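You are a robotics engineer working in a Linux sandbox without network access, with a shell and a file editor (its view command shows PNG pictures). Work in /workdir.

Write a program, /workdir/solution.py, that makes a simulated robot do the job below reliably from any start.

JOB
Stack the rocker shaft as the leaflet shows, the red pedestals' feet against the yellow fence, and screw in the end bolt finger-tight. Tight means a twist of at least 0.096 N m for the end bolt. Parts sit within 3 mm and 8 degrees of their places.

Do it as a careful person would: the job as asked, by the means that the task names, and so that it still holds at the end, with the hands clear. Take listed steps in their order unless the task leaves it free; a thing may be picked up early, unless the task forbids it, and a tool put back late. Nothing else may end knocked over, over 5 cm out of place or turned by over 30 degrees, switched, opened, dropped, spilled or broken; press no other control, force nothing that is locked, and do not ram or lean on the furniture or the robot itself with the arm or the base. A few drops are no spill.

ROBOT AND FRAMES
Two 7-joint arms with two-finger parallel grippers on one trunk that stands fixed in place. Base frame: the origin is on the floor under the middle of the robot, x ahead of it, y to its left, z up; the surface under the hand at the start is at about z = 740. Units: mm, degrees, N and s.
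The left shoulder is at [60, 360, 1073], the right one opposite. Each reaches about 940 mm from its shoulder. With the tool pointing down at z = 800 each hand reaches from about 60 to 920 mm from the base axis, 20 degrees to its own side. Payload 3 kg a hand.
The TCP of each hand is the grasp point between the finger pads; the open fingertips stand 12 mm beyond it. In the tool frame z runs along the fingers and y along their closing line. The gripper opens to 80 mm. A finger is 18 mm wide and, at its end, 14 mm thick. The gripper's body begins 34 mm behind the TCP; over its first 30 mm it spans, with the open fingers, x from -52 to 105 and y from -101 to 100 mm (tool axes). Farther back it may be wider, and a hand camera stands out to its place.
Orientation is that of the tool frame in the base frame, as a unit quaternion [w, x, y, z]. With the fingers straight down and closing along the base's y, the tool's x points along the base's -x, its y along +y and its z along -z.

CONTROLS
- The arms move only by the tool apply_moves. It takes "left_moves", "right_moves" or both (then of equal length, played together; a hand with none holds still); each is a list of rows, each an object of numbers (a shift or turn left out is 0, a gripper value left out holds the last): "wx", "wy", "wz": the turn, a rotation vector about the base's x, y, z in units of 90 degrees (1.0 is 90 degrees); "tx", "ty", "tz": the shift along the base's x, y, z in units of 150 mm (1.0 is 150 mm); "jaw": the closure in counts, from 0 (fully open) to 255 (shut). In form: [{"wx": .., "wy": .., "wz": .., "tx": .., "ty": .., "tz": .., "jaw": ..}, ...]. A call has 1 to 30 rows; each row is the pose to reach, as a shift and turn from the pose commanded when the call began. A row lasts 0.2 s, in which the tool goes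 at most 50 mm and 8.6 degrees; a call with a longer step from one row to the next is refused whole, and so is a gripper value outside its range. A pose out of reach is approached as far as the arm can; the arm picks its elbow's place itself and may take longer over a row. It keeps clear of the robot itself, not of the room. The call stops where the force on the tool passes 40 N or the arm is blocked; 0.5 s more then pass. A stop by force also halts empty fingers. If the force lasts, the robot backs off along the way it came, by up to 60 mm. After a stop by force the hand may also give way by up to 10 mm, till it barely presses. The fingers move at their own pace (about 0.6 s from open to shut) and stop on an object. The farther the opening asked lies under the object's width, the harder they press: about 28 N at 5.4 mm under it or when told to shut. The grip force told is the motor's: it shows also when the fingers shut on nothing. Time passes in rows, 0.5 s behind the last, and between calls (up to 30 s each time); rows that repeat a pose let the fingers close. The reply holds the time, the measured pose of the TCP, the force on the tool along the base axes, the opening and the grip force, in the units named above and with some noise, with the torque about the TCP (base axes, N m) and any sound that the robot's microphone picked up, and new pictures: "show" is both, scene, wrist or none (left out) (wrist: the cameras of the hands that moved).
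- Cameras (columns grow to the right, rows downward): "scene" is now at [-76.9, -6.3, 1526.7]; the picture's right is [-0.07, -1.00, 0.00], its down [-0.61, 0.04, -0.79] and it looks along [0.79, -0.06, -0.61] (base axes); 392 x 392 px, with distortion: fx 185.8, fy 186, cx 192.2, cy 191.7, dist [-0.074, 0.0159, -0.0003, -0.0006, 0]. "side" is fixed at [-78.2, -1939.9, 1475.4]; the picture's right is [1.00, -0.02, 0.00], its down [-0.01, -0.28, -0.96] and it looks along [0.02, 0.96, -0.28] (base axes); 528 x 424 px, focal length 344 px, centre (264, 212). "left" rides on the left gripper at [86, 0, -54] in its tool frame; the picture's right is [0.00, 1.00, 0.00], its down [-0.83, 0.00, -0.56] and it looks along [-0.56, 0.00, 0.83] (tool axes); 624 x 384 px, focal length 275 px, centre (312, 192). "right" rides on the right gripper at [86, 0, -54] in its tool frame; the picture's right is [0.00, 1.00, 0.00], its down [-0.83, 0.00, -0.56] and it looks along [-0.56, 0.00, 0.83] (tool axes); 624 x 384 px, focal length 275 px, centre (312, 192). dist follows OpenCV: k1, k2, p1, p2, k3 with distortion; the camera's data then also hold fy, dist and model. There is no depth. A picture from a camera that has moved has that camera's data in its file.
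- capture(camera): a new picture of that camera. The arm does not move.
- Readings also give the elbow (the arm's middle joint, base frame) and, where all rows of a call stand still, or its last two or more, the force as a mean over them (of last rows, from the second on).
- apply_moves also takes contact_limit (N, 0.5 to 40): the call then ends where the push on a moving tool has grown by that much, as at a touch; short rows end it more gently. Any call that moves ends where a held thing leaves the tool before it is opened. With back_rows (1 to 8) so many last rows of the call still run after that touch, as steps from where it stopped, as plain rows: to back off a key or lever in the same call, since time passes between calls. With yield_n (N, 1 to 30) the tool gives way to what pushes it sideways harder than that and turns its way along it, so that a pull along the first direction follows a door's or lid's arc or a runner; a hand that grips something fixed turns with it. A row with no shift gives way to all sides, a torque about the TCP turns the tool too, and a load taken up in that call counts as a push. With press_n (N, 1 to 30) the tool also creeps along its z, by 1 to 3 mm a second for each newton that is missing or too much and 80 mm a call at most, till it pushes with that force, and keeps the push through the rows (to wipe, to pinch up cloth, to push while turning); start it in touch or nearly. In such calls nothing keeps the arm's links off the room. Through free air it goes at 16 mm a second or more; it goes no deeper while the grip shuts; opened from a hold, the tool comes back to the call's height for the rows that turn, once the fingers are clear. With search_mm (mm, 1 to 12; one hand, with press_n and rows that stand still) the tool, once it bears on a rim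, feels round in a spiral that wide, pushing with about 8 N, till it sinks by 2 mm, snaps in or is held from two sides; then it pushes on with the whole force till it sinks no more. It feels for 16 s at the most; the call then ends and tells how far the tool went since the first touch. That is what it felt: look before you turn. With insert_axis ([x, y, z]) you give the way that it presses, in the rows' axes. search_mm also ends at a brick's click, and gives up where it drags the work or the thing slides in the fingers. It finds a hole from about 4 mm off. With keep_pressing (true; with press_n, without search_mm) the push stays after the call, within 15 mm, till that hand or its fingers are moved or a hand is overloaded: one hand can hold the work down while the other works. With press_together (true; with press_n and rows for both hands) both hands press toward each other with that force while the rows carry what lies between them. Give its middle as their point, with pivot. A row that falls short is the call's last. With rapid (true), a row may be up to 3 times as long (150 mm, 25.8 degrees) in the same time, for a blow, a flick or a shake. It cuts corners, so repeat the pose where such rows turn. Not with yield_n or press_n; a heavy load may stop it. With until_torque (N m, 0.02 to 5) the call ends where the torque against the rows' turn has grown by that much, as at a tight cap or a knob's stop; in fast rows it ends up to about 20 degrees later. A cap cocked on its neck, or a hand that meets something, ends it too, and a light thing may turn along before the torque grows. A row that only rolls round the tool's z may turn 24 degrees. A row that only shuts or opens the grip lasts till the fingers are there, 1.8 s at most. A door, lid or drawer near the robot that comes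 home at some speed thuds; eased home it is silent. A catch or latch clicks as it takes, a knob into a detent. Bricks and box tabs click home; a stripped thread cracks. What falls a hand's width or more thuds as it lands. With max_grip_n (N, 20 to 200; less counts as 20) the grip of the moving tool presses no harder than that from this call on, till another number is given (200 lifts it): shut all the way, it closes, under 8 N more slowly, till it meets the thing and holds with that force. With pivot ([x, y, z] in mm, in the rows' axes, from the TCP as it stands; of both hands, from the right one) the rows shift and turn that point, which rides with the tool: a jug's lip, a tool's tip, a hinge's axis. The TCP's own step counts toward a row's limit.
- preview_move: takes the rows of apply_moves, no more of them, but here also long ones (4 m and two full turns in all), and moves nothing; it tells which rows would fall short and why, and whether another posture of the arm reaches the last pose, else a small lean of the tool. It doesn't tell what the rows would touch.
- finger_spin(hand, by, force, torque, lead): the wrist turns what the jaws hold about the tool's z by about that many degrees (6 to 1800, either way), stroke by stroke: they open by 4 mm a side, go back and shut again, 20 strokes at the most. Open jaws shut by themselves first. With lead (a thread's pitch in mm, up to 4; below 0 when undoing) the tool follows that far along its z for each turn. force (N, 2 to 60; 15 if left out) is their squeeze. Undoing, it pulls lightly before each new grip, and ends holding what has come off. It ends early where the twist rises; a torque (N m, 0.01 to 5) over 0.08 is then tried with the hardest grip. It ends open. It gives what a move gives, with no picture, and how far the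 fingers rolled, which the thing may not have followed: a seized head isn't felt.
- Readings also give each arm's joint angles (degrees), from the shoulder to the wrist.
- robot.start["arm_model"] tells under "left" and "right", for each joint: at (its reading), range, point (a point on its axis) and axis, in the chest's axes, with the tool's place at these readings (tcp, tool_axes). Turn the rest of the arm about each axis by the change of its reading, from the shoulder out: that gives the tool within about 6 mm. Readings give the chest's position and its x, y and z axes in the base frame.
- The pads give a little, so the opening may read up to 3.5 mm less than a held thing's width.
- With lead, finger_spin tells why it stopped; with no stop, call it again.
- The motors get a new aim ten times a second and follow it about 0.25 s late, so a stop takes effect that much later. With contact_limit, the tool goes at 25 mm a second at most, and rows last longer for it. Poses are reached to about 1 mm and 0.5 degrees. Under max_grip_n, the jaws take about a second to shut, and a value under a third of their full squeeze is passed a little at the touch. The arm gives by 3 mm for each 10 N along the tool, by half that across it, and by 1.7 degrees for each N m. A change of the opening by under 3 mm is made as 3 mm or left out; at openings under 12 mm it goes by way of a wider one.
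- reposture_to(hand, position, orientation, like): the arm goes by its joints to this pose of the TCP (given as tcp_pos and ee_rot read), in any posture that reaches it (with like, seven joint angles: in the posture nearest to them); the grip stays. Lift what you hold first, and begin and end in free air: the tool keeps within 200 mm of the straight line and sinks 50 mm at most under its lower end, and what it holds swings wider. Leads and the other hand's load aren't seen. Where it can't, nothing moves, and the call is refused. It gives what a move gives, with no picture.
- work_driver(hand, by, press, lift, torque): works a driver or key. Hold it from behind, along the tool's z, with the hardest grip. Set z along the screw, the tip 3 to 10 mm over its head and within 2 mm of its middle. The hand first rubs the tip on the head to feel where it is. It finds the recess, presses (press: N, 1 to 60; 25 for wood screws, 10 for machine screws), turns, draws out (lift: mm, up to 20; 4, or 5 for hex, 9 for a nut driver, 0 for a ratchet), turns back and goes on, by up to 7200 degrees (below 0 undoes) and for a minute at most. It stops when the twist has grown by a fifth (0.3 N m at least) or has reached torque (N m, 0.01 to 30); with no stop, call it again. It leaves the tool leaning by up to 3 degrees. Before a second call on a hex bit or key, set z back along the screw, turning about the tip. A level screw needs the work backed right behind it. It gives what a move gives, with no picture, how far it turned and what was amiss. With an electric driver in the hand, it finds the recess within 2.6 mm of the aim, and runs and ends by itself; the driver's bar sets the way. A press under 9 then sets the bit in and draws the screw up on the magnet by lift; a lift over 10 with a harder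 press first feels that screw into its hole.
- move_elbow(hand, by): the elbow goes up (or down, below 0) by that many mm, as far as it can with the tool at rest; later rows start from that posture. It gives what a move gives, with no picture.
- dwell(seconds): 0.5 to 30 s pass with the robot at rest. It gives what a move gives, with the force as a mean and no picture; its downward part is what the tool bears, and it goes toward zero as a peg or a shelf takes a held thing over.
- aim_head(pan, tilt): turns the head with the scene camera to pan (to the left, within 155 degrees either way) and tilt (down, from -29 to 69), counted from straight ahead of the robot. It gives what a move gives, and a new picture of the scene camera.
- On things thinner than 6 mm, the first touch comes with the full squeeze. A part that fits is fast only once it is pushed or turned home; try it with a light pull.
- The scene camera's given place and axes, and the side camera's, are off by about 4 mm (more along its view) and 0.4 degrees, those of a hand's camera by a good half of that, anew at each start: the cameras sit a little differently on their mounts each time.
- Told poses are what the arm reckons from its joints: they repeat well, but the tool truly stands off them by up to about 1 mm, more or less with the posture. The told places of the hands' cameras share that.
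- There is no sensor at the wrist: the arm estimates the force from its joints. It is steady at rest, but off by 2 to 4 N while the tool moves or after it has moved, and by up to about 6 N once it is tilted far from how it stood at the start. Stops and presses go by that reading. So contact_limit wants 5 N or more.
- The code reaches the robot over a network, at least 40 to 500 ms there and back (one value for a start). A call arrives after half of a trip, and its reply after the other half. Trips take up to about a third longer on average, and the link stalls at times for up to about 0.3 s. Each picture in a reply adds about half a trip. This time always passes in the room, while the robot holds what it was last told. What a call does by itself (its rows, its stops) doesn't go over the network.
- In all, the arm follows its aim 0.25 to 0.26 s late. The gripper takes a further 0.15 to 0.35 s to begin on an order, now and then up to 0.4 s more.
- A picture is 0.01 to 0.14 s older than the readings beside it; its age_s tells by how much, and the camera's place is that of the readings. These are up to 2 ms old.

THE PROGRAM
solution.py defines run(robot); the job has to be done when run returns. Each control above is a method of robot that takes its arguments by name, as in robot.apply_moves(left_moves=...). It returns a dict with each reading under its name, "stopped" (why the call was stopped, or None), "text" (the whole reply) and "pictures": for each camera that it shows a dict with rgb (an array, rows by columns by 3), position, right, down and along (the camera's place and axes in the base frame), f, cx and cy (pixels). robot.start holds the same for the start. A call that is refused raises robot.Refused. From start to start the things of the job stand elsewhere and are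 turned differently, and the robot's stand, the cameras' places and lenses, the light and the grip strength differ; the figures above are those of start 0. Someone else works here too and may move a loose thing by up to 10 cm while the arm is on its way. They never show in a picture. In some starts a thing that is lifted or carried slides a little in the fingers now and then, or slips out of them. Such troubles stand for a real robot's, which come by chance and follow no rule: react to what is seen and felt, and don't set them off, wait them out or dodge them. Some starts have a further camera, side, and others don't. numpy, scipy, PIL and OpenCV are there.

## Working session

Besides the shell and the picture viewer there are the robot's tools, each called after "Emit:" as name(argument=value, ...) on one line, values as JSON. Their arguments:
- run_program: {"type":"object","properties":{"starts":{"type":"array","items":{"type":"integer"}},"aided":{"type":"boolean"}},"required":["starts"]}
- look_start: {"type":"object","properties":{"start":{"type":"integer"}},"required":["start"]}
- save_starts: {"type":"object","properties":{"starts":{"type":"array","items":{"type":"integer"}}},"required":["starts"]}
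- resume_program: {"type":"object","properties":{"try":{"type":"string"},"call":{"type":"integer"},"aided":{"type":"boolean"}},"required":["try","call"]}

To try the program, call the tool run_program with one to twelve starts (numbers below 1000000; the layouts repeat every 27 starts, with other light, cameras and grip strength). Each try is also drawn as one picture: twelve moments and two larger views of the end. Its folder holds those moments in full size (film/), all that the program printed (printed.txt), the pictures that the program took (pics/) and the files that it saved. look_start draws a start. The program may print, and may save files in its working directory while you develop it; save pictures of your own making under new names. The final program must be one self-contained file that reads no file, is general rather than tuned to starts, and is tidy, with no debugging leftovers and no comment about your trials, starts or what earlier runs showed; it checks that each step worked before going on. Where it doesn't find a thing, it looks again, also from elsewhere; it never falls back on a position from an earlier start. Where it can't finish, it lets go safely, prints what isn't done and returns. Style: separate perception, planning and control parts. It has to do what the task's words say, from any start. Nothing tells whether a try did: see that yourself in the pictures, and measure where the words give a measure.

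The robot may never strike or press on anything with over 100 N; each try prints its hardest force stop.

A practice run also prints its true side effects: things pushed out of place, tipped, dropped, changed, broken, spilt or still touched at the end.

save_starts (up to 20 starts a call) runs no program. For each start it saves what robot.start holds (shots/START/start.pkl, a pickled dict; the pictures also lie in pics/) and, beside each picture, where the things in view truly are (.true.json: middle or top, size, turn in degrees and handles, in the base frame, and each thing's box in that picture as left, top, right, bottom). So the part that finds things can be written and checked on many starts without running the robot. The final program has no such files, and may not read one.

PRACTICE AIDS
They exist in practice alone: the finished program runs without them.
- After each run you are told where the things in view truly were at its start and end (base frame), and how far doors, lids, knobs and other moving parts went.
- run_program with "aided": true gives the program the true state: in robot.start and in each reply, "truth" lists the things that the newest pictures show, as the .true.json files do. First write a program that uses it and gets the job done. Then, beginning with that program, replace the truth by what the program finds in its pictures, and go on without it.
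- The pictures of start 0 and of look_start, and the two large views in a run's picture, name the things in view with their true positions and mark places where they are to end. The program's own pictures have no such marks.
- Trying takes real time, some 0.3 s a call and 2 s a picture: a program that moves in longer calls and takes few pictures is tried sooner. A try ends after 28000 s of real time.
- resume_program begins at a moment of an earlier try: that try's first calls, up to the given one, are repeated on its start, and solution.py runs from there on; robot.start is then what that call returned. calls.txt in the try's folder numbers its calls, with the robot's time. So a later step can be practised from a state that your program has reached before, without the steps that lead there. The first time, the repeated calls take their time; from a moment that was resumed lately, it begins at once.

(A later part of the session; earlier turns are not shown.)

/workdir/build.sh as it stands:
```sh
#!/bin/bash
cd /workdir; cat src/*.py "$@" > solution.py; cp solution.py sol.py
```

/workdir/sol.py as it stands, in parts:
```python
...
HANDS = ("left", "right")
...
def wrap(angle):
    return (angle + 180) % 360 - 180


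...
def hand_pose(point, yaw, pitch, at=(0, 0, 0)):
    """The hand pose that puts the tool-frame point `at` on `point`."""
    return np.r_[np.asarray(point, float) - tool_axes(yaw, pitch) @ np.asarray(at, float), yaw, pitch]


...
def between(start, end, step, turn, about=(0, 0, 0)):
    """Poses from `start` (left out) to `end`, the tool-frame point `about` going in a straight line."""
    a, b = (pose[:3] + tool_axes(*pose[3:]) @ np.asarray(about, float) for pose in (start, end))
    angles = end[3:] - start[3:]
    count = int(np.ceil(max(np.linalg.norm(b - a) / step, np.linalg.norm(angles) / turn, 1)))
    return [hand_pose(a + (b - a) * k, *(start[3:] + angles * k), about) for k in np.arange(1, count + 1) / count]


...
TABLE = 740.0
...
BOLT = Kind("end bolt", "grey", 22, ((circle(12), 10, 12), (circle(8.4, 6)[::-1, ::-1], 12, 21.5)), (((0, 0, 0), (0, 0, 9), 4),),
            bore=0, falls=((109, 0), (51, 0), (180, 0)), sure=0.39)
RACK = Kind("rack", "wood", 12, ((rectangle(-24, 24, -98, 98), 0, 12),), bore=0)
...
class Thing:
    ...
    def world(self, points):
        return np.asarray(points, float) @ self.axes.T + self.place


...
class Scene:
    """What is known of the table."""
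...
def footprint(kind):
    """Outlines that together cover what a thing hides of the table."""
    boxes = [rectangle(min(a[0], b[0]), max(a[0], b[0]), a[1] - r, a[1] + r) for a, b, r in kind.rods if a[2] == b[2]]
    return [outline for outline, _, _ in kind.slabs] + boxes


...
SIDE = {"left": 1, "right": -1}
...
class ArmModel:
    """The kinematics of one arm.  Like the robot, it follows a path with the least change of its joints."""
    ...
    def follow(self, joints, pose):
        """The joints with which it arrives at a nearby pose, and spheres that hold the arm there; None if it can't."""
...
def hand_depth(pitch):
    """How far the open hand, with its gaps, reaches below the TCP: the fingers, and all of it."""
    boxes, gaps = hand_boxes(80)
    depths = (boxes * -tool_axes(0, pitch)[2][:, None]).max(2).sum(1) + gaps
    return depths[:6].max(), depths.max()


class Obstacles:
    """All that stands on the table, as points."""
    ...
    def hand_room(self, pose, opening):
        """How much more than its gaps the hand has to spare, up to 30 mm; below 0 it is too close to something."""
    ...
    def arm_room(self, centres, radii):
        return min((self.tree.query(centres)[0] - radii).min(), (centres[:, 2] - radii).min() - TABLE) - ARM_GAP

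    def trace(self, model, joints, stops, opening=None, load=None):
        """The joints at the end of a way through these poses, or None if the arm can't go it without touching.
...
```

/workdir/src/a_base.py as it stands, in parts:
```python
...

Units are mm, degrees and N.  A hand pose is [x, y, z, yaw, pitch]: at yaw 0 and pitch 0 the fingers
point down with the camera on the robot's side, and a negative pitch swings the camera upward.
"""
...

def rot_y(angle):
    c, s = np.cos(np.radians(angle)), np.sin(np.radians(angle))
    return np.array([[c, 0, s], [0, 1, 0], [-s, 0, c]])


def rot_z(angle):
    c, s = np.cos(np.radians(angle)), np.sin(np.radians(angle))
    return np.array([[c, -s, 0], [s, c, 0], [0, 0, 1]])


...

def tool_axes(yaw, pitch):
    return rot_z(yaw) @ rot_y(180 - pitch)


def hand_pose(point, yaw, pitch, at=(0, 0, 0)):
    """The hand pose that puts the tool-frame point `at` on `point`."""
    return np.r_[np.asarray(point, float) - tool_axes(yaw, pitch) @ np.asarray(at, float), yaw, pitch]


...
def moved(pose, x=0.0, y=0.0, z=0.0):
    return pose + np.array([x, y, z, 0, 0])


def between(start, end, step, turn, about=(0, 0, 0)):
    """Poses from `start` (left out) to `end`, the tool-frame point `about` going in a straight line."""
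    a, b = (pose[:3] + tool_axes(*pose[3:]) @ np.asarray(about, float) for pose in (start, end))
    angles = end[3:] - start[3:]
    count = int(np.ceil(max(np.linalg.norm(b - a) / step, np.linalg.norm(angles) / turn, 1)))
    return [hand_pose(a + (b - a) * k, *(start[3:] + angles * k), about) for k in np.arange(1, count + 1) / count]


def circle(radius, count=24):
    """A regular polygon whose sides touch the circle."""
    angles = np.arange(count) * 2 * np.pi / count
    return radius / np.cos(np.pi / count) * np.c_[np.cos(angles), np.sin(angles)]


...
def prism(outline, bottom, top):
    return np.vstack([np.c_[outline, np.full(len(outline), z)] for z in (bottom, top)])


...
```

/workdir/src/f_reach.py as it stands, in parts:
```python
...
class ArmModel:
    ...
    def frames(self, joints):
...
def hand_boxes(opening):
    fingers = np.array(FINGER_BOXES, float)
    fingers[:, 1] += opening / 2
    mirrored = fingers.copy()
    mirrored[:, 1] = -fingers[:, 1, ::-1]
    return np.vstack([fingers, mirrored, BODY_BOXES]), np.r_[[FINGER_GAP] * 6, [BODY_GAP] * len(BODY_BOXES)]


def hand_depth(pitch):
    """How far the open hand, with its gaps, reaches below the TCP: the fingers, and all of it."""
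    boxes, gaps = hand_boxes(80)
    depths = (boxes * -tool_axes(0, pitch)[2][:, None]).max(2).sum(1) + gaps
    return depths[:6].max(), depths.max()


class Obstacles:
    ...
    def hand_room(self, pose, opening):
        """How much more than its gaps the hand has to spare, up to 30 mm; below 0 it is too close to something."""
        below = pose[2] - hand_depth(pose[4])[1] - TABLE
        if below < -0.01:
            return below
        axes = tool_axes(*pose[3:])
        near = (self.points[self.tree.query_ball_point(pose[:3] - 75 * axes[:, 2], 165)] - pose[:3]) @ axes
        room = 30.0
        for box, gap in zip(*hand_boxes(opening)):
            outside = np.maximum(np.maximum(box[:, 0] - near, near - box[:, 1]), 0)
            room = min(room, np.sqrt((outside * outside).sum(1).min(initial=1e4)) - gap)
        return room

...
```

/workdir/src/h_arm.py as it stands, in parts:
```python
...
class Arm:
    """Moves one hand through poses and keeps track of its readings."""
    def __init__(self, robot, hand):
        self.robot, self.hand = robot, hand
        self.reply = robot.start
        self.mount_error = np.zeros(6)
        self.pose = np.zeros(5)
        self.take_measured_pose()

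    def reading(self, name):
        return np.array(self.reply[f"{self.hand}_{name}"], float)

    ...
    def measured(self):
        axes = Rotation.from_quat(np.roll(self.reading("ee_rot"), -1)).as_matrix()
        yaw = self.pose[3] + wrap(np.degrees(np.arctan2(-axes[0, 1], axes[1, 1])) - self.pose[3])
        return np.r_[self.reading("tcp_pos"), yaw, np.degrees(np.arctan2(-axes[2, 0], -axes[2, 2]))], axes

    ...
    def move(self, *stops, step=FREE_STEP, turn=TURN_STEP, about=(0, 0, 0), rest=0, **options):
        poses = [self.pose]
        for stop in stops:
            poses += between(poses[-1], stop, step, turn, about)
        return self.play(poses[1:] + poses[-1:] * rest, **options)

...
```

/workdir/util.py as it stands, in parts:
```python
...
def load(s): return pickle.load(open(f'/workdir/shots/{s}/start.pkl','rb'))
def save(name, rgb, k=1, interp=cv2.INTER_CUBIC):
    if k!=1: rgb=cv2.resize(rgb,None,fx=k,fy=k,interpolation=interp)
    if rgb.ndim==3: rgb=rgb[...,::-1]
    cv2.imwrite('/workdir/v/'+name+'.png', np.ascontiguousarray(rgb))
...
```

```bash
cd /workdir && cat dev.py t7.py c1.py && cat e9.py e12.py && cat xlib.py | head -120
```

```text
import pickle, glob, numpy as np, cv2, os
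from util import save, tile
np.set_printoptions(suppress=True,linewidth=170,precision=2)
def D(s):
    return pickle.load(open(sorted(glob.glob(f'/workdir/runs/0{"[12]"}?_start{s}/D.pkl'))[-1],'rb'))
def things(d):
    seen={}
    for r in d.values():
        for t in r.get('truth',[]): seen[(t['name'],tuple(t['centre']))]=t
    return list(seen.values())
def mounts(s):
    import sol
    f=f'/workdir/v/mount{s}.pkl'
    if not os.path.exists(f):
        d=D(s); pickle.dump({h:sol.calibrate_mount([sol.View(d[f'{h}_s{k}'],h,np.zeros(6)) for k in range(3)])[0] for h in sol.HANDS},open(f,'wb'))
    return pickle.load(open(f,'rb'))
def views(s):
    import sol
    d=D(s); m=mounts(s)
    return {k:sol.View(r,k.split('_')[0],m[k.split('_')[0]]) for k,r in d.items()}
def overlay(view,things,k=3,box=None,R=None):
    import sol
    im=cv2.resize((255*(view.rgb/255)**.75).astype(np.uint8),None,fx=k,fy=k,interpolation=cv2.INTER_CUBIC)
    for t,col in zip(things,[(255,0,0),(0,255,255),(255,255,0)]*20):
        px=view.project(t.world(sol.visible_edges(t,view.eye)[0]))
        for p in px: cv2.circle(im,tuple(np.round((p+.5)*k-.5).astype(int).tolist()),1,col,-1)
    if R:
        c=np.round(view.project(things[0].world([0,0,things[0].kind.height/2]))*k).astype(int); R=np.array(R)*k
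        im=np.pad(im,((R[1],R[1]),(R[0],R[0]),(0,0)))[max(c[1],0):c[1]+2*R[1],max(c[0],0):c[0]+2*R[0]]
    return im
def U(a): return np.array([np.cos(np.radians(a)),np.sin(np.radians(a))])
def true_thing(t):
    import sol
    n=t['name']; c=np.array(t['centre'],float); y=t['yaw']
    K={'exhaust rocker':sol.BLACK_ROCKER,'intake rocker':sol.SILVER_ROCKER,'rocker pedestal':sol.PEDESTAL,'oil feed banjo':sol.BANJO,'spacer spring':sol.SPRING,'copper ring':sol.RING,'thrust washer':sol.WASHER}.get(n,sol.BOLT if 'bolt' in n else None)
    if K is None: return None
    if n.endswith('rocker'): c[:2]+=-5*U(y)+2.2*U(y+90)
    if 'pedestal' in n: c[:2]-=8.5*U(y+90)
    if 'banjo' in n: c[:2]+=7.5*U(y+90)
    c[2]=t['foot_top_z'][0]
    return sol.Thing(K,c,sol.wrap(y+90),t['tilt'])
E0=dict(right=np.array([.72,1.32,-6.88,0,.04,.02]),left=np.array([.42,-.79,.85,-.17,.03,-.39]))
def pview(path):
    import sol
    d=pickle.load(open('/workdir/runs/'+path+'.pkl','rb')); h=list(d['pictures'])[0]
    return sol.View(d,h,mounts(0)[h]),d
from dev import *
from sol import *
import time,sys
from multiprocessing import Pool
def one(s):
    V=views(s); t0=time.time(); st,_=pickle.load(open(f'v/stand{s}.pkl','rb')); st.kind=STAND
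    M=TableMap(list(V.values()),st,0); sur,lf=find_surroundings(M); T=find_things(M,sur,list(STACK)+[BOLT]); pickle.dump((st,lf),open(f'v/stand{s}.pkl','wb'))
    pickle.dump([(t.kind.name,t.place,t.yaw,t.tilt,t.spin) for t in T],open(f'v/things{s}.pkl','wb'))
    o=f'{s} n={len(T)} leaf {lf[:,0].min()-st.place[0]:.0f}@{lf[lf[:,0].argmin(),1]:.0f} t {time.time()-t0:.1f}'
    for t in filter(None,map(true_thing,things(D(s)))):
        c=[u for u in T if u.kind is t.kind]
        if not c: o+=' MISSING '+t.kind.name+str(t.place); continue
        u=min(c,key=lambda u:np.linalg.norm(u.place-t.place)); d=np.linalg.norm((u.place-t.place)[:2]); dy=0 if t.kind.round or t.kind is BOLT else wrap(u.yaw-t.yaw)
        if d>4+8*(t.tilt>0) or abs(dy)>6: o+=f' [{t.kind.name} {t.place[:2].round()} d={d:.0f} dy={dy:.0f} u={u.place[:2].round()} {u.score:.2f}]'
    return o+' '+' '.join('%.2f'%min([u.score for u in T if u.kind is k]+[9]) for k in (PEDESTAL,SPRING,BANJO,BLACK_ROCKER,SILVER_ROCKER,RING,WASHER,BOLT))+''.join(f' {u.kind.name} {u.yaw:.0f} {u.tilt}' for u in T if u.tilt)
cv2.setNumThreads(1)
with Pool(2) as p:
    for l in p.imap(one,list(map(int,sys.argv[1:])) or range(27)): print(l)
import pickle
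def coarse_stand(views):
    fence=grid([32,37],span(18,9),np.arange(785,1006,20))
    inner,outer=(along_outline(rectangle(-r,r,-r,r),748,16)[0] for r in (54,63))
    cand=grid(np.arange(520,900,4),span(240,4),[0]); sc=0
    for v in views:
        grey=v.colour('grey')
        sc=sc+v.lookup(v.colour('yellow'),v.project(cand[:,None]+fence)).mean(1)+v.lookup(grey,v.project(cand[:,None]+inner)).mean(1)-v.lookup(grey,v.project(cand[:,None]+outer)).mean(1)
    return cand[sc>sc.max()*.98].mean(0)
def run(robot):
    arms={h:Arm(robot,h) for h in HANDS}; views=[]; D={}
    sg={'left':1,'right':-1}
    def keep(a,n): D[a.hand+'_'+n]={k:v for k,v in a.reply.items() if k!='text'}; return a.view()
    park=lambda h,y:np.array([470,sg[h]*400,1090,y,0.])
    arms['right'].move(park('right',90))
    for h,a in arms.items():
        Y=-180*sg[h]
        a.move(hand_pose([560,sg[h]*200,1150],Y,-CAMERA_TILT,CAMERA_PLACE),opening=80,rest=2,look=True); vs=[keep(a,'s0')]
        a.move(hand_pose([730,sg[h]*200,1150],Y,-CAMERA_TILT,CAMERA_PLACE),opening=14,rest=3,look=True); vs.append(keep(a,'s1'))
        a.move(hand_pose([700,sg[h]*60,1160],Y,-CAMERA_TILT,CAMERA_PLACE),opening=45,rest=3,look=True); vs.append(keep(a,'s2'))
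        e,ok=calibrate_mount(vs); a.mount_error=e
        for v in vs: v.mount_error=e
        views+=vs; S=coarse_stand(views)
        a.move(np.array([S[0]-65,S[1],1060,Y,0]),opening=80,rest=2,look=True); keep(a,'t0')
        a.move(np.array([S[0]-10,S[1],1055,Y,0]),rest=2,look=True); keep(a,'t1')
        a.move(park(h,Y/2))
        print(h,e.round(1),round(ok,2),S[:2].round())
    pickle.dump(D,open('D.pkl','wb'))
S=np.array([709.9,-0.3,1021.8])
def job(a,tag,g,gy,z,w,off,h,seat,bottom=740,depth=17,tip=None,P=-75):
    # off: bore relative to the TCP in the final orientation
    Y=-180 if a.h=='left' else 180
    a.go([*g,1060,gy,0],jaw=w); a.shot(tag+'_top',a.camat([*g,bottom+145],gy),hold=1)
    a.go([*g,z+35,gy,0]); a.go([*g,z,gy,0],step=15,hold=1); a.go(jaw=0); a.say(tag+' grip')
    tip=np.array([0,0,z-(bottom+h/2)]) if tip is None else np.array(tip); c=S[:2]-off+[tip[0],0]; up=z-tip[2]-bottom
    a.go([*g,1060,gy,0],[*(S[:2]-off),1060,Y,0]); a.shot(tag+'_a',[*c,S[2]+up+4,Y,0],tip=tip,hold=2); a.tr(S,15)
    a.go([*c,S[2]-depth,Y,0],tip=tip,step=4,contact_limit=12,hold=2); a.say(' on')
    if a.L['stopped']: raise SystemExit
    for p in (-25,-50,P-4,P):
        a.go([*c,S[2]-depth,Y,p],tip=tip,hold=2); a.say(' piv',p==P)
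        if a.L['stopped']: a.shot(tag+'_b'); raise SystemExit
    a.shot(tag+'_b'); a.tr(S,15)
    zz=max(seat+up+1,793) if 'p' not in tag else seat+up+14
    a.go([*c,zz+10,Y,P],tip=tip,step=20,hold=2); a.say(' low',True)
    a.go([*c,zz,Y,P],tip=tip,step=4,contact_limit=8,hold=2); a.say(' seat'); a.shot(tag+'_c')
    a.go(jaw=w,hold=2); a.say(' open')
    a.shot(tag+'_d',[c[0]-60,c[1],zz+15,Y,P],tip=tip); a.tr(S,15)
    a.go([c[0]-110,c[1],950,Y,-50],[c[0]-150,c[1],1060,Y,0])
def run(robot):
    l=A(robot,'left'); r=A(robot,'right'); Z=np.zeros(2)
    job(r,'p1',np.array([576,-24])+(18-8.5)*U(265),85,758,52,np.array([-18,0]),18,788,tip=[7.5,0,9.5],P=-84,depth=16)
    r.go([480,-380,1100,0,0])
    job(l,'r2',[641,215]+2.2*U(175),-5,753.5,80,np.array([0,5]),14,806)
    l.go([480,380,1100,0,0])
    job(r,'s1',[497,-66],90,755,40,Z,20,820)
    job(r,'c1',[605,-125],90,772,40,Z,5,840,764,12)
    job(r,'b1',[749.4,-235.6],79,753.5,42,Z,10,845,740,14)
    r.go([480,-380,1100,0,0])
S=np.array([709.9,-0.3,1021.8])
def run(robot):
    r=A(robot,'right'); l=A(robot,'left')
    g=[654,-238]
    r.go([*g,1000,90,0]); r.shot('bolt_top',r.camat([*g,885],90),hold=1); r.tr(g)
    t=[t for t in r.L['truth'] if 'bolt' in t['name']]; print(t)
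    r.shot('rack_top',r.camat([605,-200,900],90),hold=1)
    r.shot('banjo_top',r.camat([748,-243,880],90),hold=1)
    r.shot('side',[654,-250,830,90,40],hold=1)
    yaw=t[0]['yaw'] if t else 0
    gy=(yaw-60)%60+60
    r.go([*g,830,gy,0],jaw=36); r.shot('pre',[*g,790,gy,0]); r.shot('at',[*g,766,gy,0],step=10,hold=1); r.go(jaw=0); r.say('grip'); r.shot('held',[*g,800,gy,0],step=20); r.tr(g)
    r.go([*g,1060,gy,0],[*S[:2],1060,90,0],step=30); r.shot('over',[*S[:2],S[2]+26+4,90,0],hold=2); r.tr(S)
    r.go([*S[:2],S[2]+10,90,0],step=2,contact_limit=6,hold=2); r.say('in'); r.shot('in'); r.tr(S)
    for i in range(3):
        r.L=robot.finger_spin(hand='right',by=1080,force=15,torque=0.15,lead=1.25); r.say('spin'); print(r.extra()); r.sync(); r.shot('spin%d'%i); r.tr(S)
import numpy as np, pickle, cv2
from scipy.spatial.transform import Rotation as Rot
DOWN=np.array([[-1,0,0],[0,1,0],[0,0,-1.]])
def Rz(d): return Rot.from_euler('z',d,degrees=True).as_matrix()
def Ry(d): return Rot.from_euler('y',d,degrees=True).as_matrix()
def Rx(d): return Rot.from_euler('x',d,degrees=True).as_matrix()
def tool(yaw=0,pitch=0,roll=0): return Rz(yaw)@Ry(-pitch)@DOWN@Rz(roll)
def q2R(q): return Rot.from_quat([q[1],q[2],q[3],q[0]]).as_matrix()
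class X:
    def __init__(s,robot):
        s.r=robot; s.last=robot.start; s.cmd={}; s.n=0
        for h in ('left','right'): s.sync(h)
    def meas(s,h): return np.array(s.last[h+'_tcp_pos'],float),q2R(s.last[h+'_ee_rot'])
    def sync(s,h): s.cmd[h]=s.meas(h)
    def go(s,h,p=None,R=None,jaw=None,step=40,hold=0,**kw):
        p0,R0=s.cmd[h]
        p=p0 if p is None else np.array(p,float); R=R0 if R is None else R
        w=Rot.from_matrix(R@R0.T).as_rotvec(degrees=True); d=p-p0
        n=int(max(1,np.ceil(np.linalg.norm(d)/step),np.ceil(np.linalg.norm(w)/8)))
        rows=[]
        for i in list(range(1,n+1))+[n]*hold:
            a=i/n
            row=dict(zip(('tx','ty','tz','wx','wy','wz'),[float(v) for v in np.r_[d*a/150,w*a/90]]))
            if jaw is not None: row['jaw']=float(255*(1-jaw/80))
            rows.append(row)
        s.last=s.r.apply_moves(**{h+'_moves':rows},**kw)
        s.cmd[h]=(p,R)
        if s.last['stopped'] or 'press_n' in kw: s.sync(h)
        s.show(h,'go %s'%np.round(p,1))
        return s.last
    def show(s,h,t=''):
        L=s.last
        extra=[l for l in L['text'].split('\n') if not l.startswith(('left_','right_','chest','head','t:','left joints','right joints'))]
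        print(t,'t',L['t'],h,L[h+'_tcp_pos'],L[h+'_ee_rot'],'F',L[h+'_wrist_force'],'T',L[h+'_ft_torque'],'w',L[h+'_grip_width'],L[h+'_grasp_force'],'q',L[h+'_joint angles'],L['stopped'],extra)
    def snap(s,cam,name=None):
        L=s.r.capture(camera=cam); s.last=L
        pickle.dump(L,open((name or 'snap%02d'%s.n)+'.pkl','wb')); s.n+=1
        return L['pictures'][cam]
    def camat(s,h,target,dist,R):
        a=R@np.array([-0.5617,0,0.8273]); c=np.array(target)-a*dist
        return s.go(h,c-R@np.array([86,0,-54.]),R)
    def shot(s,h,name,**kw):
        L=s.go(h,show='wrist',**kw); L.pop('truth',None) if 0 else None
        pickle.dump(L,open(name+'.pkl','wb')); return L
    def tr(s,near,r=60):
        for t in s.last.get('truth',[]):
            if np.hypot(t['centre'][0]-near[0],t['centre'][1]-near[1])<r: print('   T',t['name'],t['centre'],t['yaw'],t['tilt'],t['foot_top_z'])
```

View /workdir/start0/pics/000_scene.png

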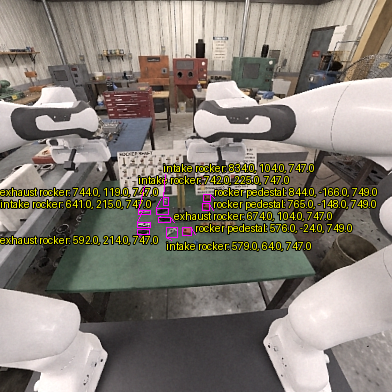

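View /workdir/start0/pics/000_side.png

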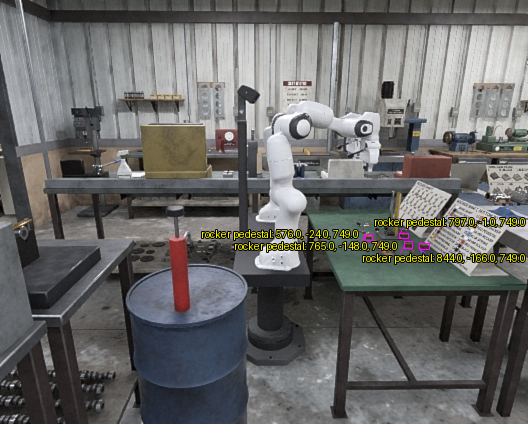

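```bash
cd /workdir && ./build.sh && cat >> dev.py <<'EOF'
def scene(s):
    import sol
    st,lf=pickle.load(open(f'/workdir/v/stand{s}.pkl','rb')); st.kind=sol.STAND
    K={k.name:k for k in (*sol.STACK,sol.BOLT,sol.RACK)}
    T=[sol.Thing(K[n],p,y,t,sp) for n,p,y,t,sp in pickle.load(open(f'/workdir/v/things{s}.pkl','rb'))]
    return sol.Scene(st,lf,T,[])
def start(s):
    from util import load
    return load(s)
def draw(sc,k=0.8,label=''):
    import sol
    W,H=int(1100*k),int(680*k); im=np.full((H,W,3),(60,110,80),np.uint8)
    P=lambda p:np.round(np.c_[(550-p[:,1])*k,(1000-p[:,0])*k]).astype(np.int32)
    C={'black rocker':(0,0,0),'silver rocker':(220,220,220),'red pedestal':(255,0,0),'brass banjo':(255,200,0),'blue spring':(0,80,255),'copper ring':(255,120,40),'black washer':(30,30,30),'end bolt':(255,0,255),'rack':(190,150,100),'stand':(130,130,130)}
    for t in [sc.stand]+sorted(sc.things,key=lambda t:t.kind is not sol.RACK):
        for o in sol.footprint(t.kind):
            cv2.fillPoly(im,[P(t.world(sol.prism(o,0,0)[:len(o)]))],C[t.kind.name])
    for p in P(sc.leaflets): cv2.circle(im,tuple(p.tolist()),1,(255,255,255),-1)
    cv2.putText(im,label,(5,20),0,.6,(255,255,255),1)
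    return im
EOF
cat > t12.py <<'EOF'
from dev import *
ims=[draw(scene(s),0.5,str(s)) for s in range(12)]
save('lay',np.vstack([np.hstack(ims[i:i+3]) for i in range(0,12,3)]))
EOF
OMP_NUM_THREADS=1 python3 t12.py; ls shots | head -40; cat util.py | head -20
```

```text
0
1
10
11
12
13
14
15
16
17
18
19
2
20
21
22
23
24
25
26
3
4
5
6
7
8
9
import pickle, numpy as np, cv2, json
def load(s): return pickle.load(open(f'/workdir/shots/{s}/start.pkl','rb'))
def save(name, rgb, k=1, interp=cv2.INTER_CUBIC):
    if k!=1: rgb=cv2.resize(rgb,None,fx=k,fy=k,interpolation=interp)
    if rgb.ndim==3: rgb=rgb[...,::-1]
    cv2.imwrite('/workdir/v/'+name+'.png', np.ascontiguousarray(rgb))
def project(cam,P):
    P=np.asarray(P,float)-cam['position']
    x=P@cam['right']; y=P@cam['down']; z=P@cam['along']
    u=x/z; v=y/z
    if 'dist' in cam:
        k1,k2,p1,p2,k3=cam['dist']; r2=u*u+v*v; s=1+k1*r2+k2*r2*r2+k3*r2**3
        u,v=u*s+2*p1*u*v+p2*(r2+2*u*u), v*s+p1*(r2+2*v*v)+2*p2*u*v
    return np.stack([cam['cx']+cam['f']*u, cam['cy']+cam.get('fy',cam['f'])*v],-1)
def ortho(cam,x0,x1,y0,y1,z,res=1.0):
    xs=np.arange(x1,x0,-res); ys=np.arange(y1,y0,-res)
    X,Y=np.meshgrid(xs,ys,indexing='ij')
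    uv=project(cam,np.stack([X,Y,np.full_like(X,z)],-1)).astype(np.float32)-0.5
    return cv2.remap(cam['rgb'],uv[...,0],uv[...,1],cv2.INTER_CUBIC)
def truth(s):
```

View /workdir/v/lay.png

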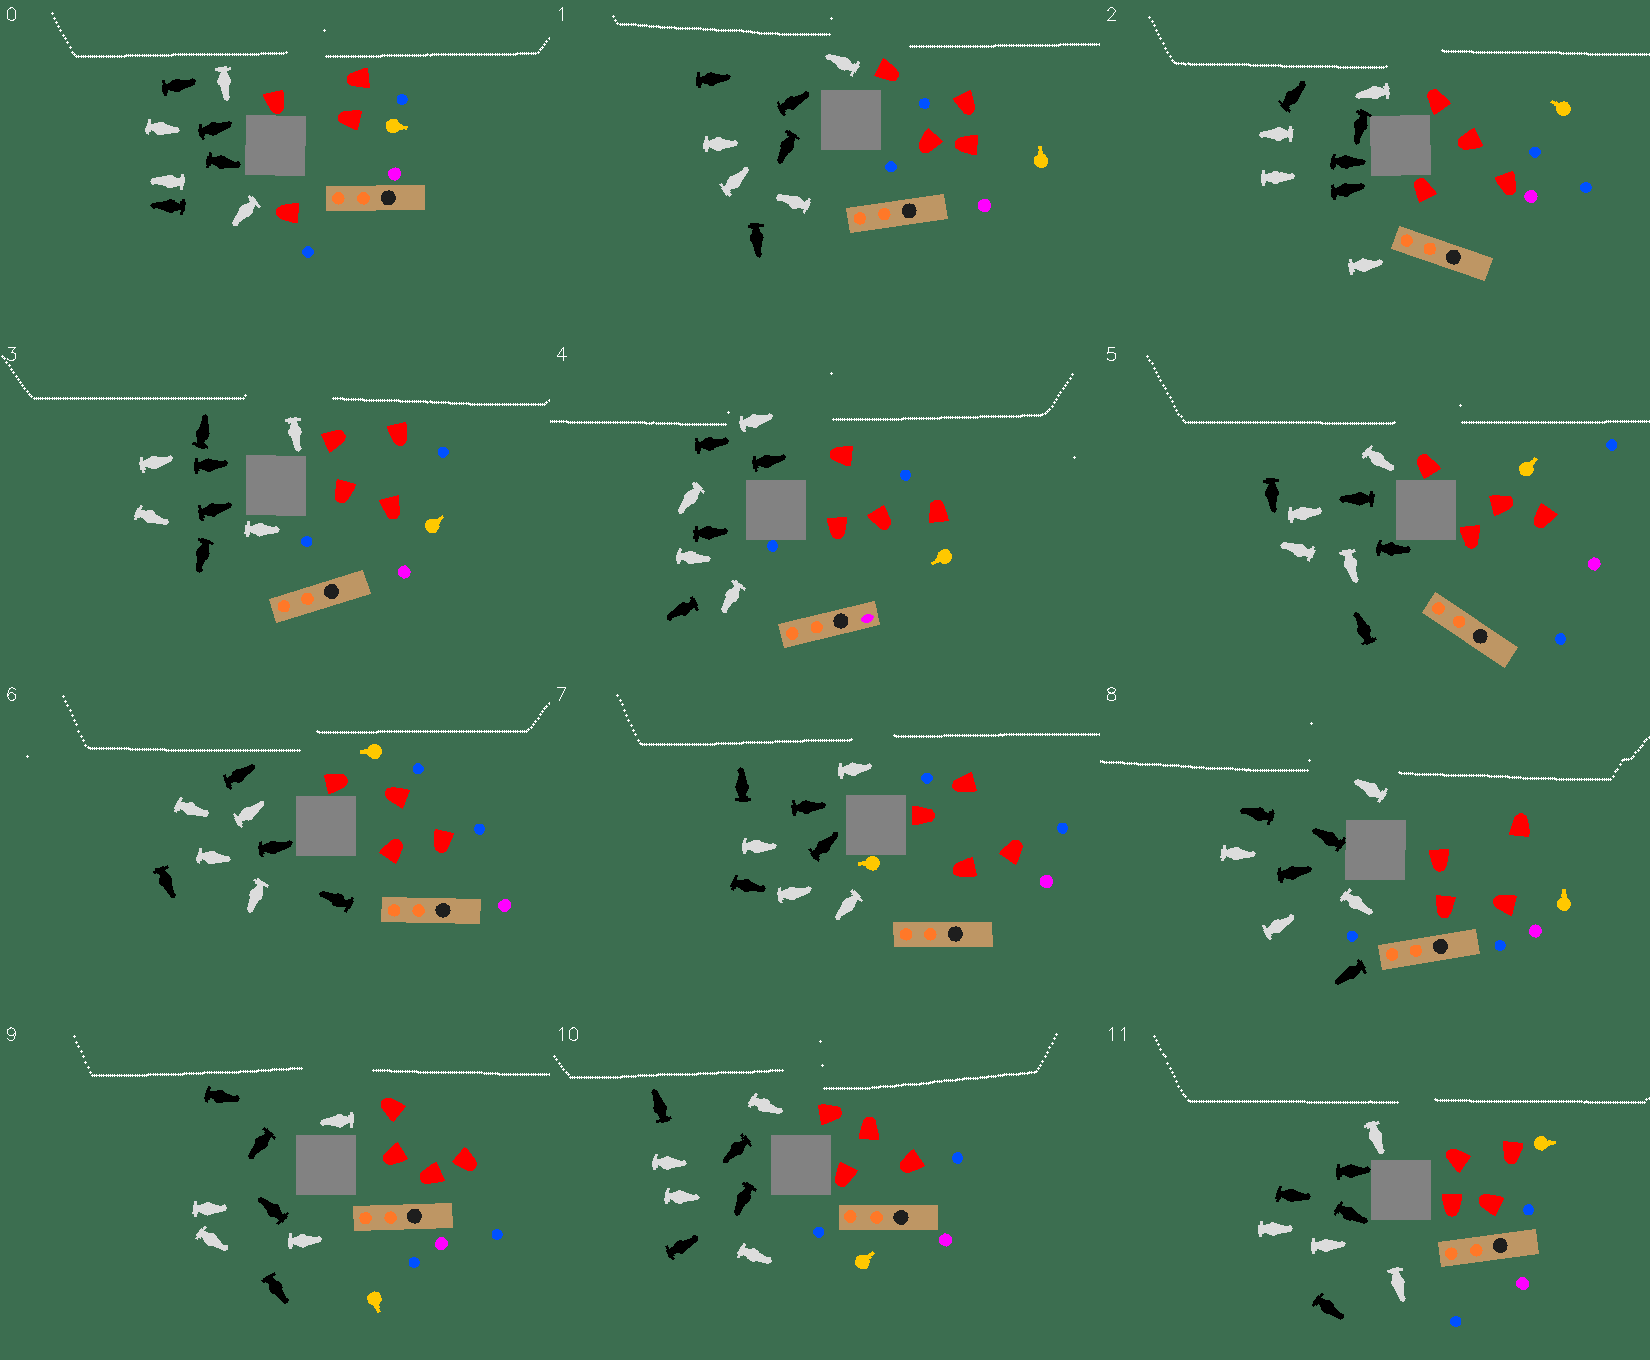

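```bash
cd /workdir && cat > t13.py <<'EOF'
from dev import *
from sol import *
for s in range(27):
    sc=scene(s); st=start(s); S=sc.stand.place
    m={h:ArmModel(st,h) for h in HANDS}
    b=[t for t in sc.things if t.kind is BOLT][0]
    far=max(sc.things,key=lambda t:min(np.linalg.norm(t.place[:2]-m[h].points[1][:2]) for h in HANDS))
    print(s,S[:2].round(),[round(np.linalg.norm(S[:2]-m[h].points[1][:2])) for h in HANDS],'bolt',b.place[:2].round(),'far',far.kind.name,far.place[:2].round(),[round(np.linalg.norm(far.place[:2]-m[h].points[1][:2])) for h in HANDS], np.round(st['chest position']))
print(m['left'].limits.T, m['left'].points)
EOF
OMP_NUM_THREADS=1 python3 t13.py
```

```text
0 [710.  -0.] [743, 743] bolt [ 653. -238.] far silver rocker [838. 102.] [820, 906] [  -0.    0. 1073.]
1 [761. -51.] [812, 766] bolt [ 590. -318.] far silver rocker [874. -37.] [905, 875] [  -0.   -0. 1073.]
2 [710. -50.] [769, 721] bolt [ 608. -311.] far silver rocker [816.   1.] [836, 838] [  -0.   -0. 1073.]
3 [710.  -0.] [743, 743] bolt [ 537. -258.] far silver rocker [817. -39.] [855, 822] [   0.   -0. 1073.]
4 [660. 100.] [654, 756] bolt [444. -84.] far silver rocker [839. 142.] [809, 927] [  -0.    0. 1073.]
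5 [ 660. -101.] [756, 654] bolt [ 553. -438.] far silver rocker [763.  -4.] [791, 788] [   0.    0. 1073.]
6 [ 709. -101.] [796, 699] bolt [ 550. -458.] far brass banjo [ 858. -198.] [973, 814] [   0.   -0. 1073.]
7 [ 710. -101.] [797, 700] bolt [ 598. -442.] far silver rocker [822. -54.] [868, 822] [   0.    0. 1073.]
8 [661.   0.] [700, 701] bolt [ 499. -320.] far silver rocker [781.   8.] [802, 809] [   0.   -0. 1073.]
9 [ 711. -100.] [797, 701] bolt [ 554. -332.] far black rocker [848. 112.] [826, 919] [  -0.    0. 1073.]
10 [711.  50.] [721, 769] bolt [ 561. -240.] far red pedestal [816. -19.] [846, 829] [   0.    0. 1073.]
11 [660. -50.] [727, 676] bolt [ 474. -294.] far silver rocker [770.   0.] [796, 796] [  -0.    0. 1073.]
12 [660.  -1.] [700, 699] bolt [ 590. -322.] far brass banjo [864. -14.] [886, 875] [  -0.    0. 1073.]
13 [710.   0.] [743, 743] bolt [ 608. -354.] far red pedestal [814. -88.] [877, 802] [  -0.    0. 1073.]
14 [711.  50.] [721, 769] bolt [ 516. -250.] far black rocker [796.  70.] [791, 853] [  -0.    0. 1073.]
15 [709.   0.] [742, 743] bolt [ 598. -268.] far blue spring [846. -26.] [875, 853] [  -0.    0. 1073.]
16 [661.  -0.] [701, 700] bolt [ 558. -382.] far silver rocker [750. -12.] [784, 774] [   0.    0. 1073.]
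17 [710. -50.] [768, 720] bolt [ 591. -424.] far black rocker [839. 124.] [814, 917] [  -0.   -0. 1073.]
18 [709.  50.] [720, 768] bolt [ 618. -234.] far red pedestal [848. -44.] [886, 850] [  -0.    0. 1073.]
19 [660.  -0.] [700, 700] bolt [ 604. -330.] far silver rocker [794.  31.] [804, 832] [   0.   -0. 1073.]
20 [661.  -0.] [700, 700] bolt [ 601. -364.] far silver rocker [768.  10.] [789, 798] [   0.   -0. 1073.]
21 [ 710. -100.] [797, 700] bolt [ 581. -290.] far blue spring [855. -81.] [909, 843] [   0.   -0. 1073.]
22 [660.  99.] [654, 755] bolt [ 510. -146.] far blue spring [788.   8.] [808, 816] [   0.   -0. 1073.]
23 [661. -51.] [728, 676] bolt [ 510. -282.] far silver rocker [774.  18.] [791, 807] [  -0.   -0. 1073.]
24 [759. -50.] [811, 765] bolt [ 698. -375.] far blue spring [853. -56.] [895, 849] [   0.   -0. 1073.]
25 [711. -49.] [769, 721] bolt [ 519. -288.] far silver rocker [836.  19.] [848, 864] [  -0.    0. 1073.]
26 [ 710. -101.] [797, 700] bolt [ 546. -399.] far silver rocker [798.  -6.] [824, 819] [  -0.   -0. 1073.]
[[-160.  -95. -160.   40. -160.  -29. -205.]
 [ 160.   95.  160.  170.  160.  175.  115.]] [[  60.14  359.88 1072.9 ]
 [  60.14  359.88 1072.9 ]
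 [   9.15  366.3  1384.7 ]
 [  88.44  347.66 1398.  ]
 [ 470.9   259.61 1383.1 ]
 [ 470.9   259.61 1383.1 ]
 [ 556.8   240.18 1276.1 ]]
```

```bash
cd /workdir && cat > t14.py <<'EOF'
# feasibility of any grip pose (end pose only), with yaw/pitch/roll
from dev import *
from sol import *
import sol, time, sys
from multiprocessing import Pool
G={ 'rocker':[((0,-5,7),68.1,(0,0,6.5),(180,),80),((0,-5,7),68.1,(0,0,6.5),(0,),80),((0,0,7),24.4,(0,0,6.5),(70,90,110,250,270,290),34),((2,-20,7),13,(0,0,6.5),(90,270),26)],
    'pedestal':[((25.5,0,8.5),37.3,(7.5,0,9.5),(180,),47),((20,0,9),37.3,(0,0,6.5),(0,180),47),((8.5,0,9),42.5,(0,0,6.5),(90,270),52)],
    'banjo':[((0,0,5),25.8,(0,0,8.5),(180,),36),((0,0,5),25.8,(0,0,8.5),(-45,-30,-15,0,15,30,45,135,150,165,195,210,225),36)],
    'spring':[((0,0,10),20.2,(0,0,5),tuple(range(0,360,15)),30)]}
def one(s):
    sc=scene(s); st=start(s); S=sc.stand.place; out=[]
    m={h:ArmModel(st,h) for h in HANDS}; q0={}
    ob=Obstacles(sc)
    for h in HANDS:
        p0=np.r_[st[h+'_tcp_pos'],0,0]
        q0[h]=ob.trace(m[h],np.array(st[h+'_joint angles']),[p0,np.array([520,SIDE[h]*200,1062,-70*SIDE[h],0])])
    for t in sc.things:
        key=t.kind.name.split()[-1]
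        if key not in G: continue
        ob=Obstacles(Scene(sc.stand,sc.leaflets,[u for u in sc.things if u.kind is RACK]),t)
        def ok():
          for gi,(pt,w,at,turns,op) in enumerate(G[key]):
            for pitch in ((0,-15) if gi==0 and key!='spring' else (0,-8,8,-15,15,-25,25,-35,-44)):
                for h in HANDS:
                    for turn in turns:
                        c=-70*SIDE[h]; yaw=c+wrap(t.yaw+turn-c)
                        pose=hand_pose(t.world(pt),yaw,pitch,at)
                        pose[2]=max(pose[2],TABLE+hand_depth(pitch)[1])
                        if ob.hand_room(pose,op)<0: continue
                        q=q0[h]
                        for p in between(np.array([520,SIDE[h]*200,1062,c,0]),pose,80,30):
                            r=m[h].follow(q,p)
                            if r is None: break
                            q=r[0]
                        if r is not None and ob.arm_room(*r[1])>=0: return gi,pitch
        r=ok()
        if r is None: out.append(f'NONE {key} {(t.place-S)[:2].round()} yaw {t.yaw:.0f}')
        elif r[0]: out.append(f'{key[0]}{r}')
    return f'{s} {S[:2].round()} '+' '.join(out)
with Pool(2) as p:
    for l in p.imap(one,list(map(int,sys.argv[1:])) or range(27)): print(l)
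EOF
time OMP_NUM_THREADS=1 python3 t14.py
```

```text
0 [710.  -0.] p(2, 8) NONE pedestal [77. -3.] yaw 15 r(1, -15) r(2, -15) r(2, 0)
1 [761. -51.] NONE pedestal [ 91. -82.] yaw 60 r(2, 0) NONE rocker [113.  14.] yaw 152
2 [710. -50.] NONE pedestal [ 98. -68.] yaw -147 r(2, 0) r(1, 25) NONE rocker [105.  51.] yaw -174 r(1, 0)
3 [710.  -0.] r(1, 0) r(2, 0) NONE rocker [107. -39.] yaw -84
4 [660. 100.] p(2, 0) NONE rocker [98. 17.] yaw 9 NONE rocker [179.  43.] yaw 12 r(1, 25)
5 [ 660. -101.] p(2, 0) NONE pedestal [99.  4.] yaw -147 r(2, 0)
6 [ 709. -101.] NONE pedestal [ 91. -30.] yaw 105 r(2, 0) r(1, 8) NONE banjo [149. -97.] yaw -88
7 [ 710. -101.] p(1, 0) r(2, 0) NONE rocker [112.  46.] yaw 4 r(2, 0) NONE banjo [-76.   7.] yaw -88
8 [661.   0.] r(2, 0) NONE rocker [120.   7.] yaw 148
9 [ 711. -100.] p(1, 0) p(1, 8) r(1, 15) NONE rocker [ 89. -28.] yaw -177
10 [711.  50.] NONE pedestal [-30. -82.] yaw -27 NONE pedestal [105. -69.] yaw 99 NONE rocker [120.  73.] yaw -26 r(2, 0)
11 [660. -50.] NONE rocker [109.  50.] yaw -74 r(2, 0) b(1, 0)
12 [660.  -1.] NONE rocker [103.   7.] yaw -64 r(2, 0) NONE banjo [203. -13.] yaw 84
13 [710.   0.] p(1, 8) r(2, 0) r(1, 0) NONE rocker [95. 76.] yaw 9
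14 [711.  50.] r(2, 0) NONE rocker [85. 20.] yaw 0
15 [709.   0.] p(1, 8) p(2, 8) NONE spring [136. -27.] yaw 0 r(2, 0) NONE rocker [114.  85.] yaw 142
16 [661.  -0.] NONE rocker [ 90. -11.] yaw -141 r(2, 0)
17 [710. -50.] p(1, -8) NONE rocker [80. 34.] yaw -26 r(1, -25)
18 [709.  50.] p(1, 8) p(2, 0) NONE pedestal [139. -93.] yaw -106 NONE pedestal [-11. -79.] yaw -27 r(2, 0) NONE rocker [135.  20.] yaw 126
19 [660.  -0.] NONE rocker [134.  31.] yaw -92 r(2, 0) r(2, 0) NONE banjo [ 98. -53.] yaw -70
20 [661.  -0.] NONE pedestal [110. -80.] yaw -176 NONE rocker [107.  10.] yaw -27 r(2, 0) r(1, 0)
21 [ 710. -100.] p(1, 0) NONE spring [145.  19.] yaw 0 NONE rocker [82. -6.] yaw 168 r(2, 0)
22 [660.  99.] p(2, 0) p(2, 0) NONE rocker [111.  52.] yaw -27 r(2, 0)
23 [661. -51.] p(2, 0) p(2, 0) r(2, -44) r(1, 0) r(1, 0)
24 [759. -50.] p(2, 8) p(2, -8) NONE spring [94. -6.] yaw 0 r(2, 0) r(1, -25) r(2, 0)
25 [711. -49.] r(2, 0) NONE rocker [125.  68.] yaw -9 NONE banjo [103. -50.] yaw 99
26 [ 710. -101.] p(1, 15) NONE spring [104. -26.] yaw 0 r(2, -15) r(2, 0) r(1, 8) b(1, 0)
real	0m11.913s
user	0m21.959s
sys	0m0.119s
```

```bash
cd /workdir
python3 - <<'EOF'
import re
p='src/a_base.py'; s=open(p).read()
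s=s.replace('''Units are mm, degrees and N.  A hand pose is [x, y, z, yaw, pitch]: at yaw 0 and pitch 0 the fingers
point down with the camera on the robot's side, and a negative pitch swings the camera upward.''','''Units are mm, degrees and N.  A hand pose is [x, y, z, yaw, pitch, roll]: with no angle the fingers
point down and the camera is on the robot's side; a negative pitch swings the camera upward, and a
roll lifts one finger above the other.''')
s=s.replace('''def rot_y(angle):''','''def rot_x(angle):
    c, s = np.cos(np.radians(angle)), np.sin(np.radians(angle))
    return np.array([[1, 0, 0], [0, c, -s], [0, s, c]])


def rot_y(angle):''')
s=s.replace('''def tool_axes(yaw, pitch):
    return rot_z(yaw) @ rot_y(180 - pitch)


def hand_pose(point, yaw, pitch, at=(0, 0, 0)):
    """The hand pose that puts the tool-frame point `at` on `point`."""
    return np.r_[np.asarray(point, float) - tool_axes(yaw, pitch) @ np.asarray(at, float), yaw, pitch]
''','''def tool_axes(yaw, pitch, roll):
    return rot_z(yaw) @ rot_x(roll) @ rot_y(180 - pitch)


def hand_pose(point, angles, at=(0, 0, 0)):
    """The hand pose that puts the tool-frame point `at` on `point`."""
    return np.r_[np.asarray(point, float) - tool_axes(*angles) @ np.asarray(at, float), angles]


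def tool_point(pose, at):
    return pose[:3] + np.asarray(at, float) @ tool_axes(*pose[3:]).T
''')
s=s.replace("return pose + np.array([x, y, z, 0, 0])","return pose + np.array([x, y, z, 0, 0, 0])")
s=s.replace("a, b = (pose[:3] + tool_axes(*pose[3:]) @ np.asarray(about, float) for pose in (start, end))","a, b = tool_point(start, about), tool_point(end, about)")
s=s.replace("hand_pose(a + (b - a) * k, *(start[3:] + angles * k), about)","hand_pose(a + (b - a) * k, start[3:] + angles * k, about)")
open(p,'w').write(s)
p='src/h_arm.py'; s=open(p).read()
s=s.replace("self.pose = np.zeros(5)","self.pose = np.zeros(6)")
s=s.replace("return np.r_[self.reading(\"tcp_pos\"), yaw, np.degrees(np.arctan2(-axes[2, 0], -axes[2, 2]))], axes",
"pitch, roll = np.degrees([np.arctan2(-axes[2, 0], -axes[2, 2]), np.arcsin(axes[2, 1])])\n        return np.r_[self.reading(\"tcp_pos\"), yaw, pitch, roll], axes")
open(p,'w').write(s)
p='src/f_reach.py'; s=open(p).read()
s=s.replace('''def hand_depth(pitch):
    """How far the open hand, with its gaps, reaches below the TCP: the fingers, and all of it."""
    boxes, gaps = hand_boxes(80)
    depths = (boxes * -tool_axes(0, pitch)[2][:, None]).max(2).sum(1) + gaps''','''def hand_depth(angles, opening):
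    """How far the hand, with its gaps, reaches below the TCP: the fingers, and all of it."""
    boxes, gaps = hand_boxes(opening)
    depths = (boxes * -tool_axes(*angles)[2][:, None]).max(2).sum(1) + gaps''')
s=s.replace("hand_depth(pose[4])[1]","hand_depth(pose[3:], opening)[1]")
open(p,'w').write(s)
EOF
cat > x1.py <<'EOF'
def run(robot):
    for hand in HANDS:
        a=Arm(robot,hand); m=ArmModel(robot.start,hand); sd=SIDE[hand]
        a.move(np.array([520,sd*360,1120,-90*sd,0,0.]))
        for yaw,pitch,roll in ((-90,0,0),(-180,-15,0),(-180,0,-12)):
            a.move(np.array([700,sd*360,1120,yaw*sd,pitch,roll*sd]))
            a.move(np.array([1000,sd*360,1080,yaw*sd,pitch,roll*sd]),rest=3,step=20)
            tcp,axes,pts,l=m.frames(a.joints)
            print(hand,a.pose.round(1),a.joints,round(np.linalg.norm(pts[5]-pts[1]),1),(tcp-a.pose[:3]).round(1))
        print([l for l in a.reply['text'].split('\n') if not l.startswith(('left_','right_','chest','head','t:'))])
        print(robot.preview_move(**{hand+'_moves':[dict(tx=0.3)]})['text'][:600])
        a.move(np.array([470,sd*500,1120,-90*sd,0,0.]))
    print(robot.start['arm_model']['left']['range'])
EOF
./build.sh x1.py
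```

```text
(no output)
```

Emit:
run_program(starts=[0], aided=true)

```text
start 0: the program ran to its end; ended at 47 s after 18 calls; force stops 0; side effects: none; picture: runs/021_start0/film.png
truly, at the start (base frame, mm): exhaust rocker middle [592.0, 214.0, 747.0], turned 85.0 degrees; rocker pedestal middle [576.0, -24.0, 749.0], turned 175.0 degrees; intake rocker middle [579.0, 64.0, 747.0], turned 135.0 degrees; spacer spring middle [803.0, -254.0, 750.0], turned 45.0 degrees; intake rocker middle [641.0, 215.0, 747.0], turned 85.0 degrees; rocker pedestal middle [765.0, -148.0, 749.0], turned 169.0 degrees; exhaust rocker middle [674.0, 104.0, 747.0], turned -102.0 degrees; copper ring middle [605.0, -125.0, 766.0], turned -86.0 degrees; oil feed banjo middle [748.0, -243.0, 745.0], turned -11.0 degrees; copper ring middle [605.0, -175.0, 766.0], turned -95.0 degrees; exhaust rocker middle [744.0, 119.0, 747.0], turned -77.0 degrees; rocker pedestal middle [797.0, -1.0, 749.0], turned -74.0 degrees; intake rocker middle [742.0, 225.0, 747.0], turned -99.0 degrees; spacer spring middle [497.0, -66.0, 750.0], turned -146.0 degrees; intake rocker middle [834.0, 104.0, 747.0], turned -178.0 degrees; rocker pedestal middle [844.0, -166.0, 749.0], turned -173.0 degrees
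truly, at the end (base frame, mm): exhaust rocker middle [592.0, 214.0, 747.0], turned 85.0 degrees; rocker pedestal middle [576.0, -24.0, 749.0], turned 175.0 degrees; intake rocker middle [579.0, 64.0, 747.0], turned 135.0 degrees; spacer spring middle [803.0, -254.0, 750.0], turned 45.0 degrees; intake rocker middle [641.0, 215.0, 747.0], turned 85.0 degrees; rocker pedestal middle [765.0, -148.0, 749.0], turned 169.0 degrees; exhaust rocker middle [674.0, 104.0, 747.0], turned -102.0 degrees; copper ring middle [605.0, -125.0, 766.0], turned -86.0 degrees; oil feed banjo middle [748.0, -243.0, 745.0], turned -11.0 degrees; copper ring middle [605.0, -175.0, 766.0], turned -95.0 degrees; exhaust rocker middle [744.0, 119.0, 747.0], turned -77.0 degrees; rocker pedestal middle [797.0, -1.0, 749.0], turned -74.0 degrees; intake rocker middle [742.0, 225.0, 747.0], turned -99.0 degrees; spacer spring middle [497.0, -66.0, 750.0], turned -146.0 degrees; intake rocker middle [834.0, 104.0, 747.0], turned -178.0 degrees; rocker pedestal middle [844.0, -166.0, 749.0], turned -173.0 degrees
left [ 8.2760e+02  3.6070e+02  1.1023e+03 -8.9800e+01  2.0000e-01  1.0000e-01] [  1.6  57.   -6.4  25.4   5.6  97.6 -90.9] 719.4 [0.4 0.5 0.3]
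left [ 890.9  359.4 1095.2 -180.   -15.2    0. ] [  -1.6   58.8    5.7   27.9   -5.1   78.2 -179. ] 719.4 [-0.1 -1.  -0.5]
left [ 8.2820e+02  3.5970e+02  1.1015e+03 -1.8020e+02 -1.0000e-01 -1.1900e+01] [   1.4   55.8    6.5   28.3  -17.5   96.7 -177. ] 719.4 [0.2 0.2 0.2]
['left hand out of reach, approached as far as the arm can: row 7 (row 7: the arm is stretched; short by 4.0 mm and 0.0 degrees)', "left joints allow a turn about the tool's z of: [30.0, -300.0]"]
left hand would fall short: row 1 (row 1: the arm is stretched; short by 45.0 mm and 0.0 degrees; no clear posture reaches the last pose from here; it does with the tool turned by [0.0, -29.0, -6.0] degrees about the base axes)
right [ 8.2660e+02 -3.5900e+02  1.1027e+03  9.0300e+01  2.0000e-01 -0.0000e+00] [  5.1  54.3 -15.4  31.1  12.6  95.4 -93. ] 718.9 [ 0.3 -0.6 -0.1]
right [ 8.9090e+02 -3.6030e+02  1.0938e+03  1.7980e+02 -1.5200e+01 -1.0000e-01] [   0.2   61.1   -1.1   23.7    1.    80.  -180. ] 719.1 [-0.3 -1.  -0. ]
right [ 828.1 -360.3 1100.9  180.    -0.    12.1] [   4.5   55.9   -3.7   28.3   -9.    96.3 -178.5] 719.3 [ 0.   0.3 -0.8]
['right hand out of reach, approached as far as the arm can: row 7 (row 7: the arm is stretched; short by 4.0 mm and 0.0 degrees)', "right joints allow a turn about the tool's z of: [300.0, -30.0]"]
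right hand would fall short: row 1 (row 1: the arm is stretched; short by 45.0 mm and 0.0 degrees; no clear posture reaches the last pose from here; it does with the tool turned by [0.0, -29.0, 6.0] degrees about the base axes)
[[-164.0, 164.0], [-99.0, 99.0], [-164.0, 164.0], [6.0, 174.0], [-164.0, 164.0], [-33.0, 179.0], [-209.0, 119.0]]
```

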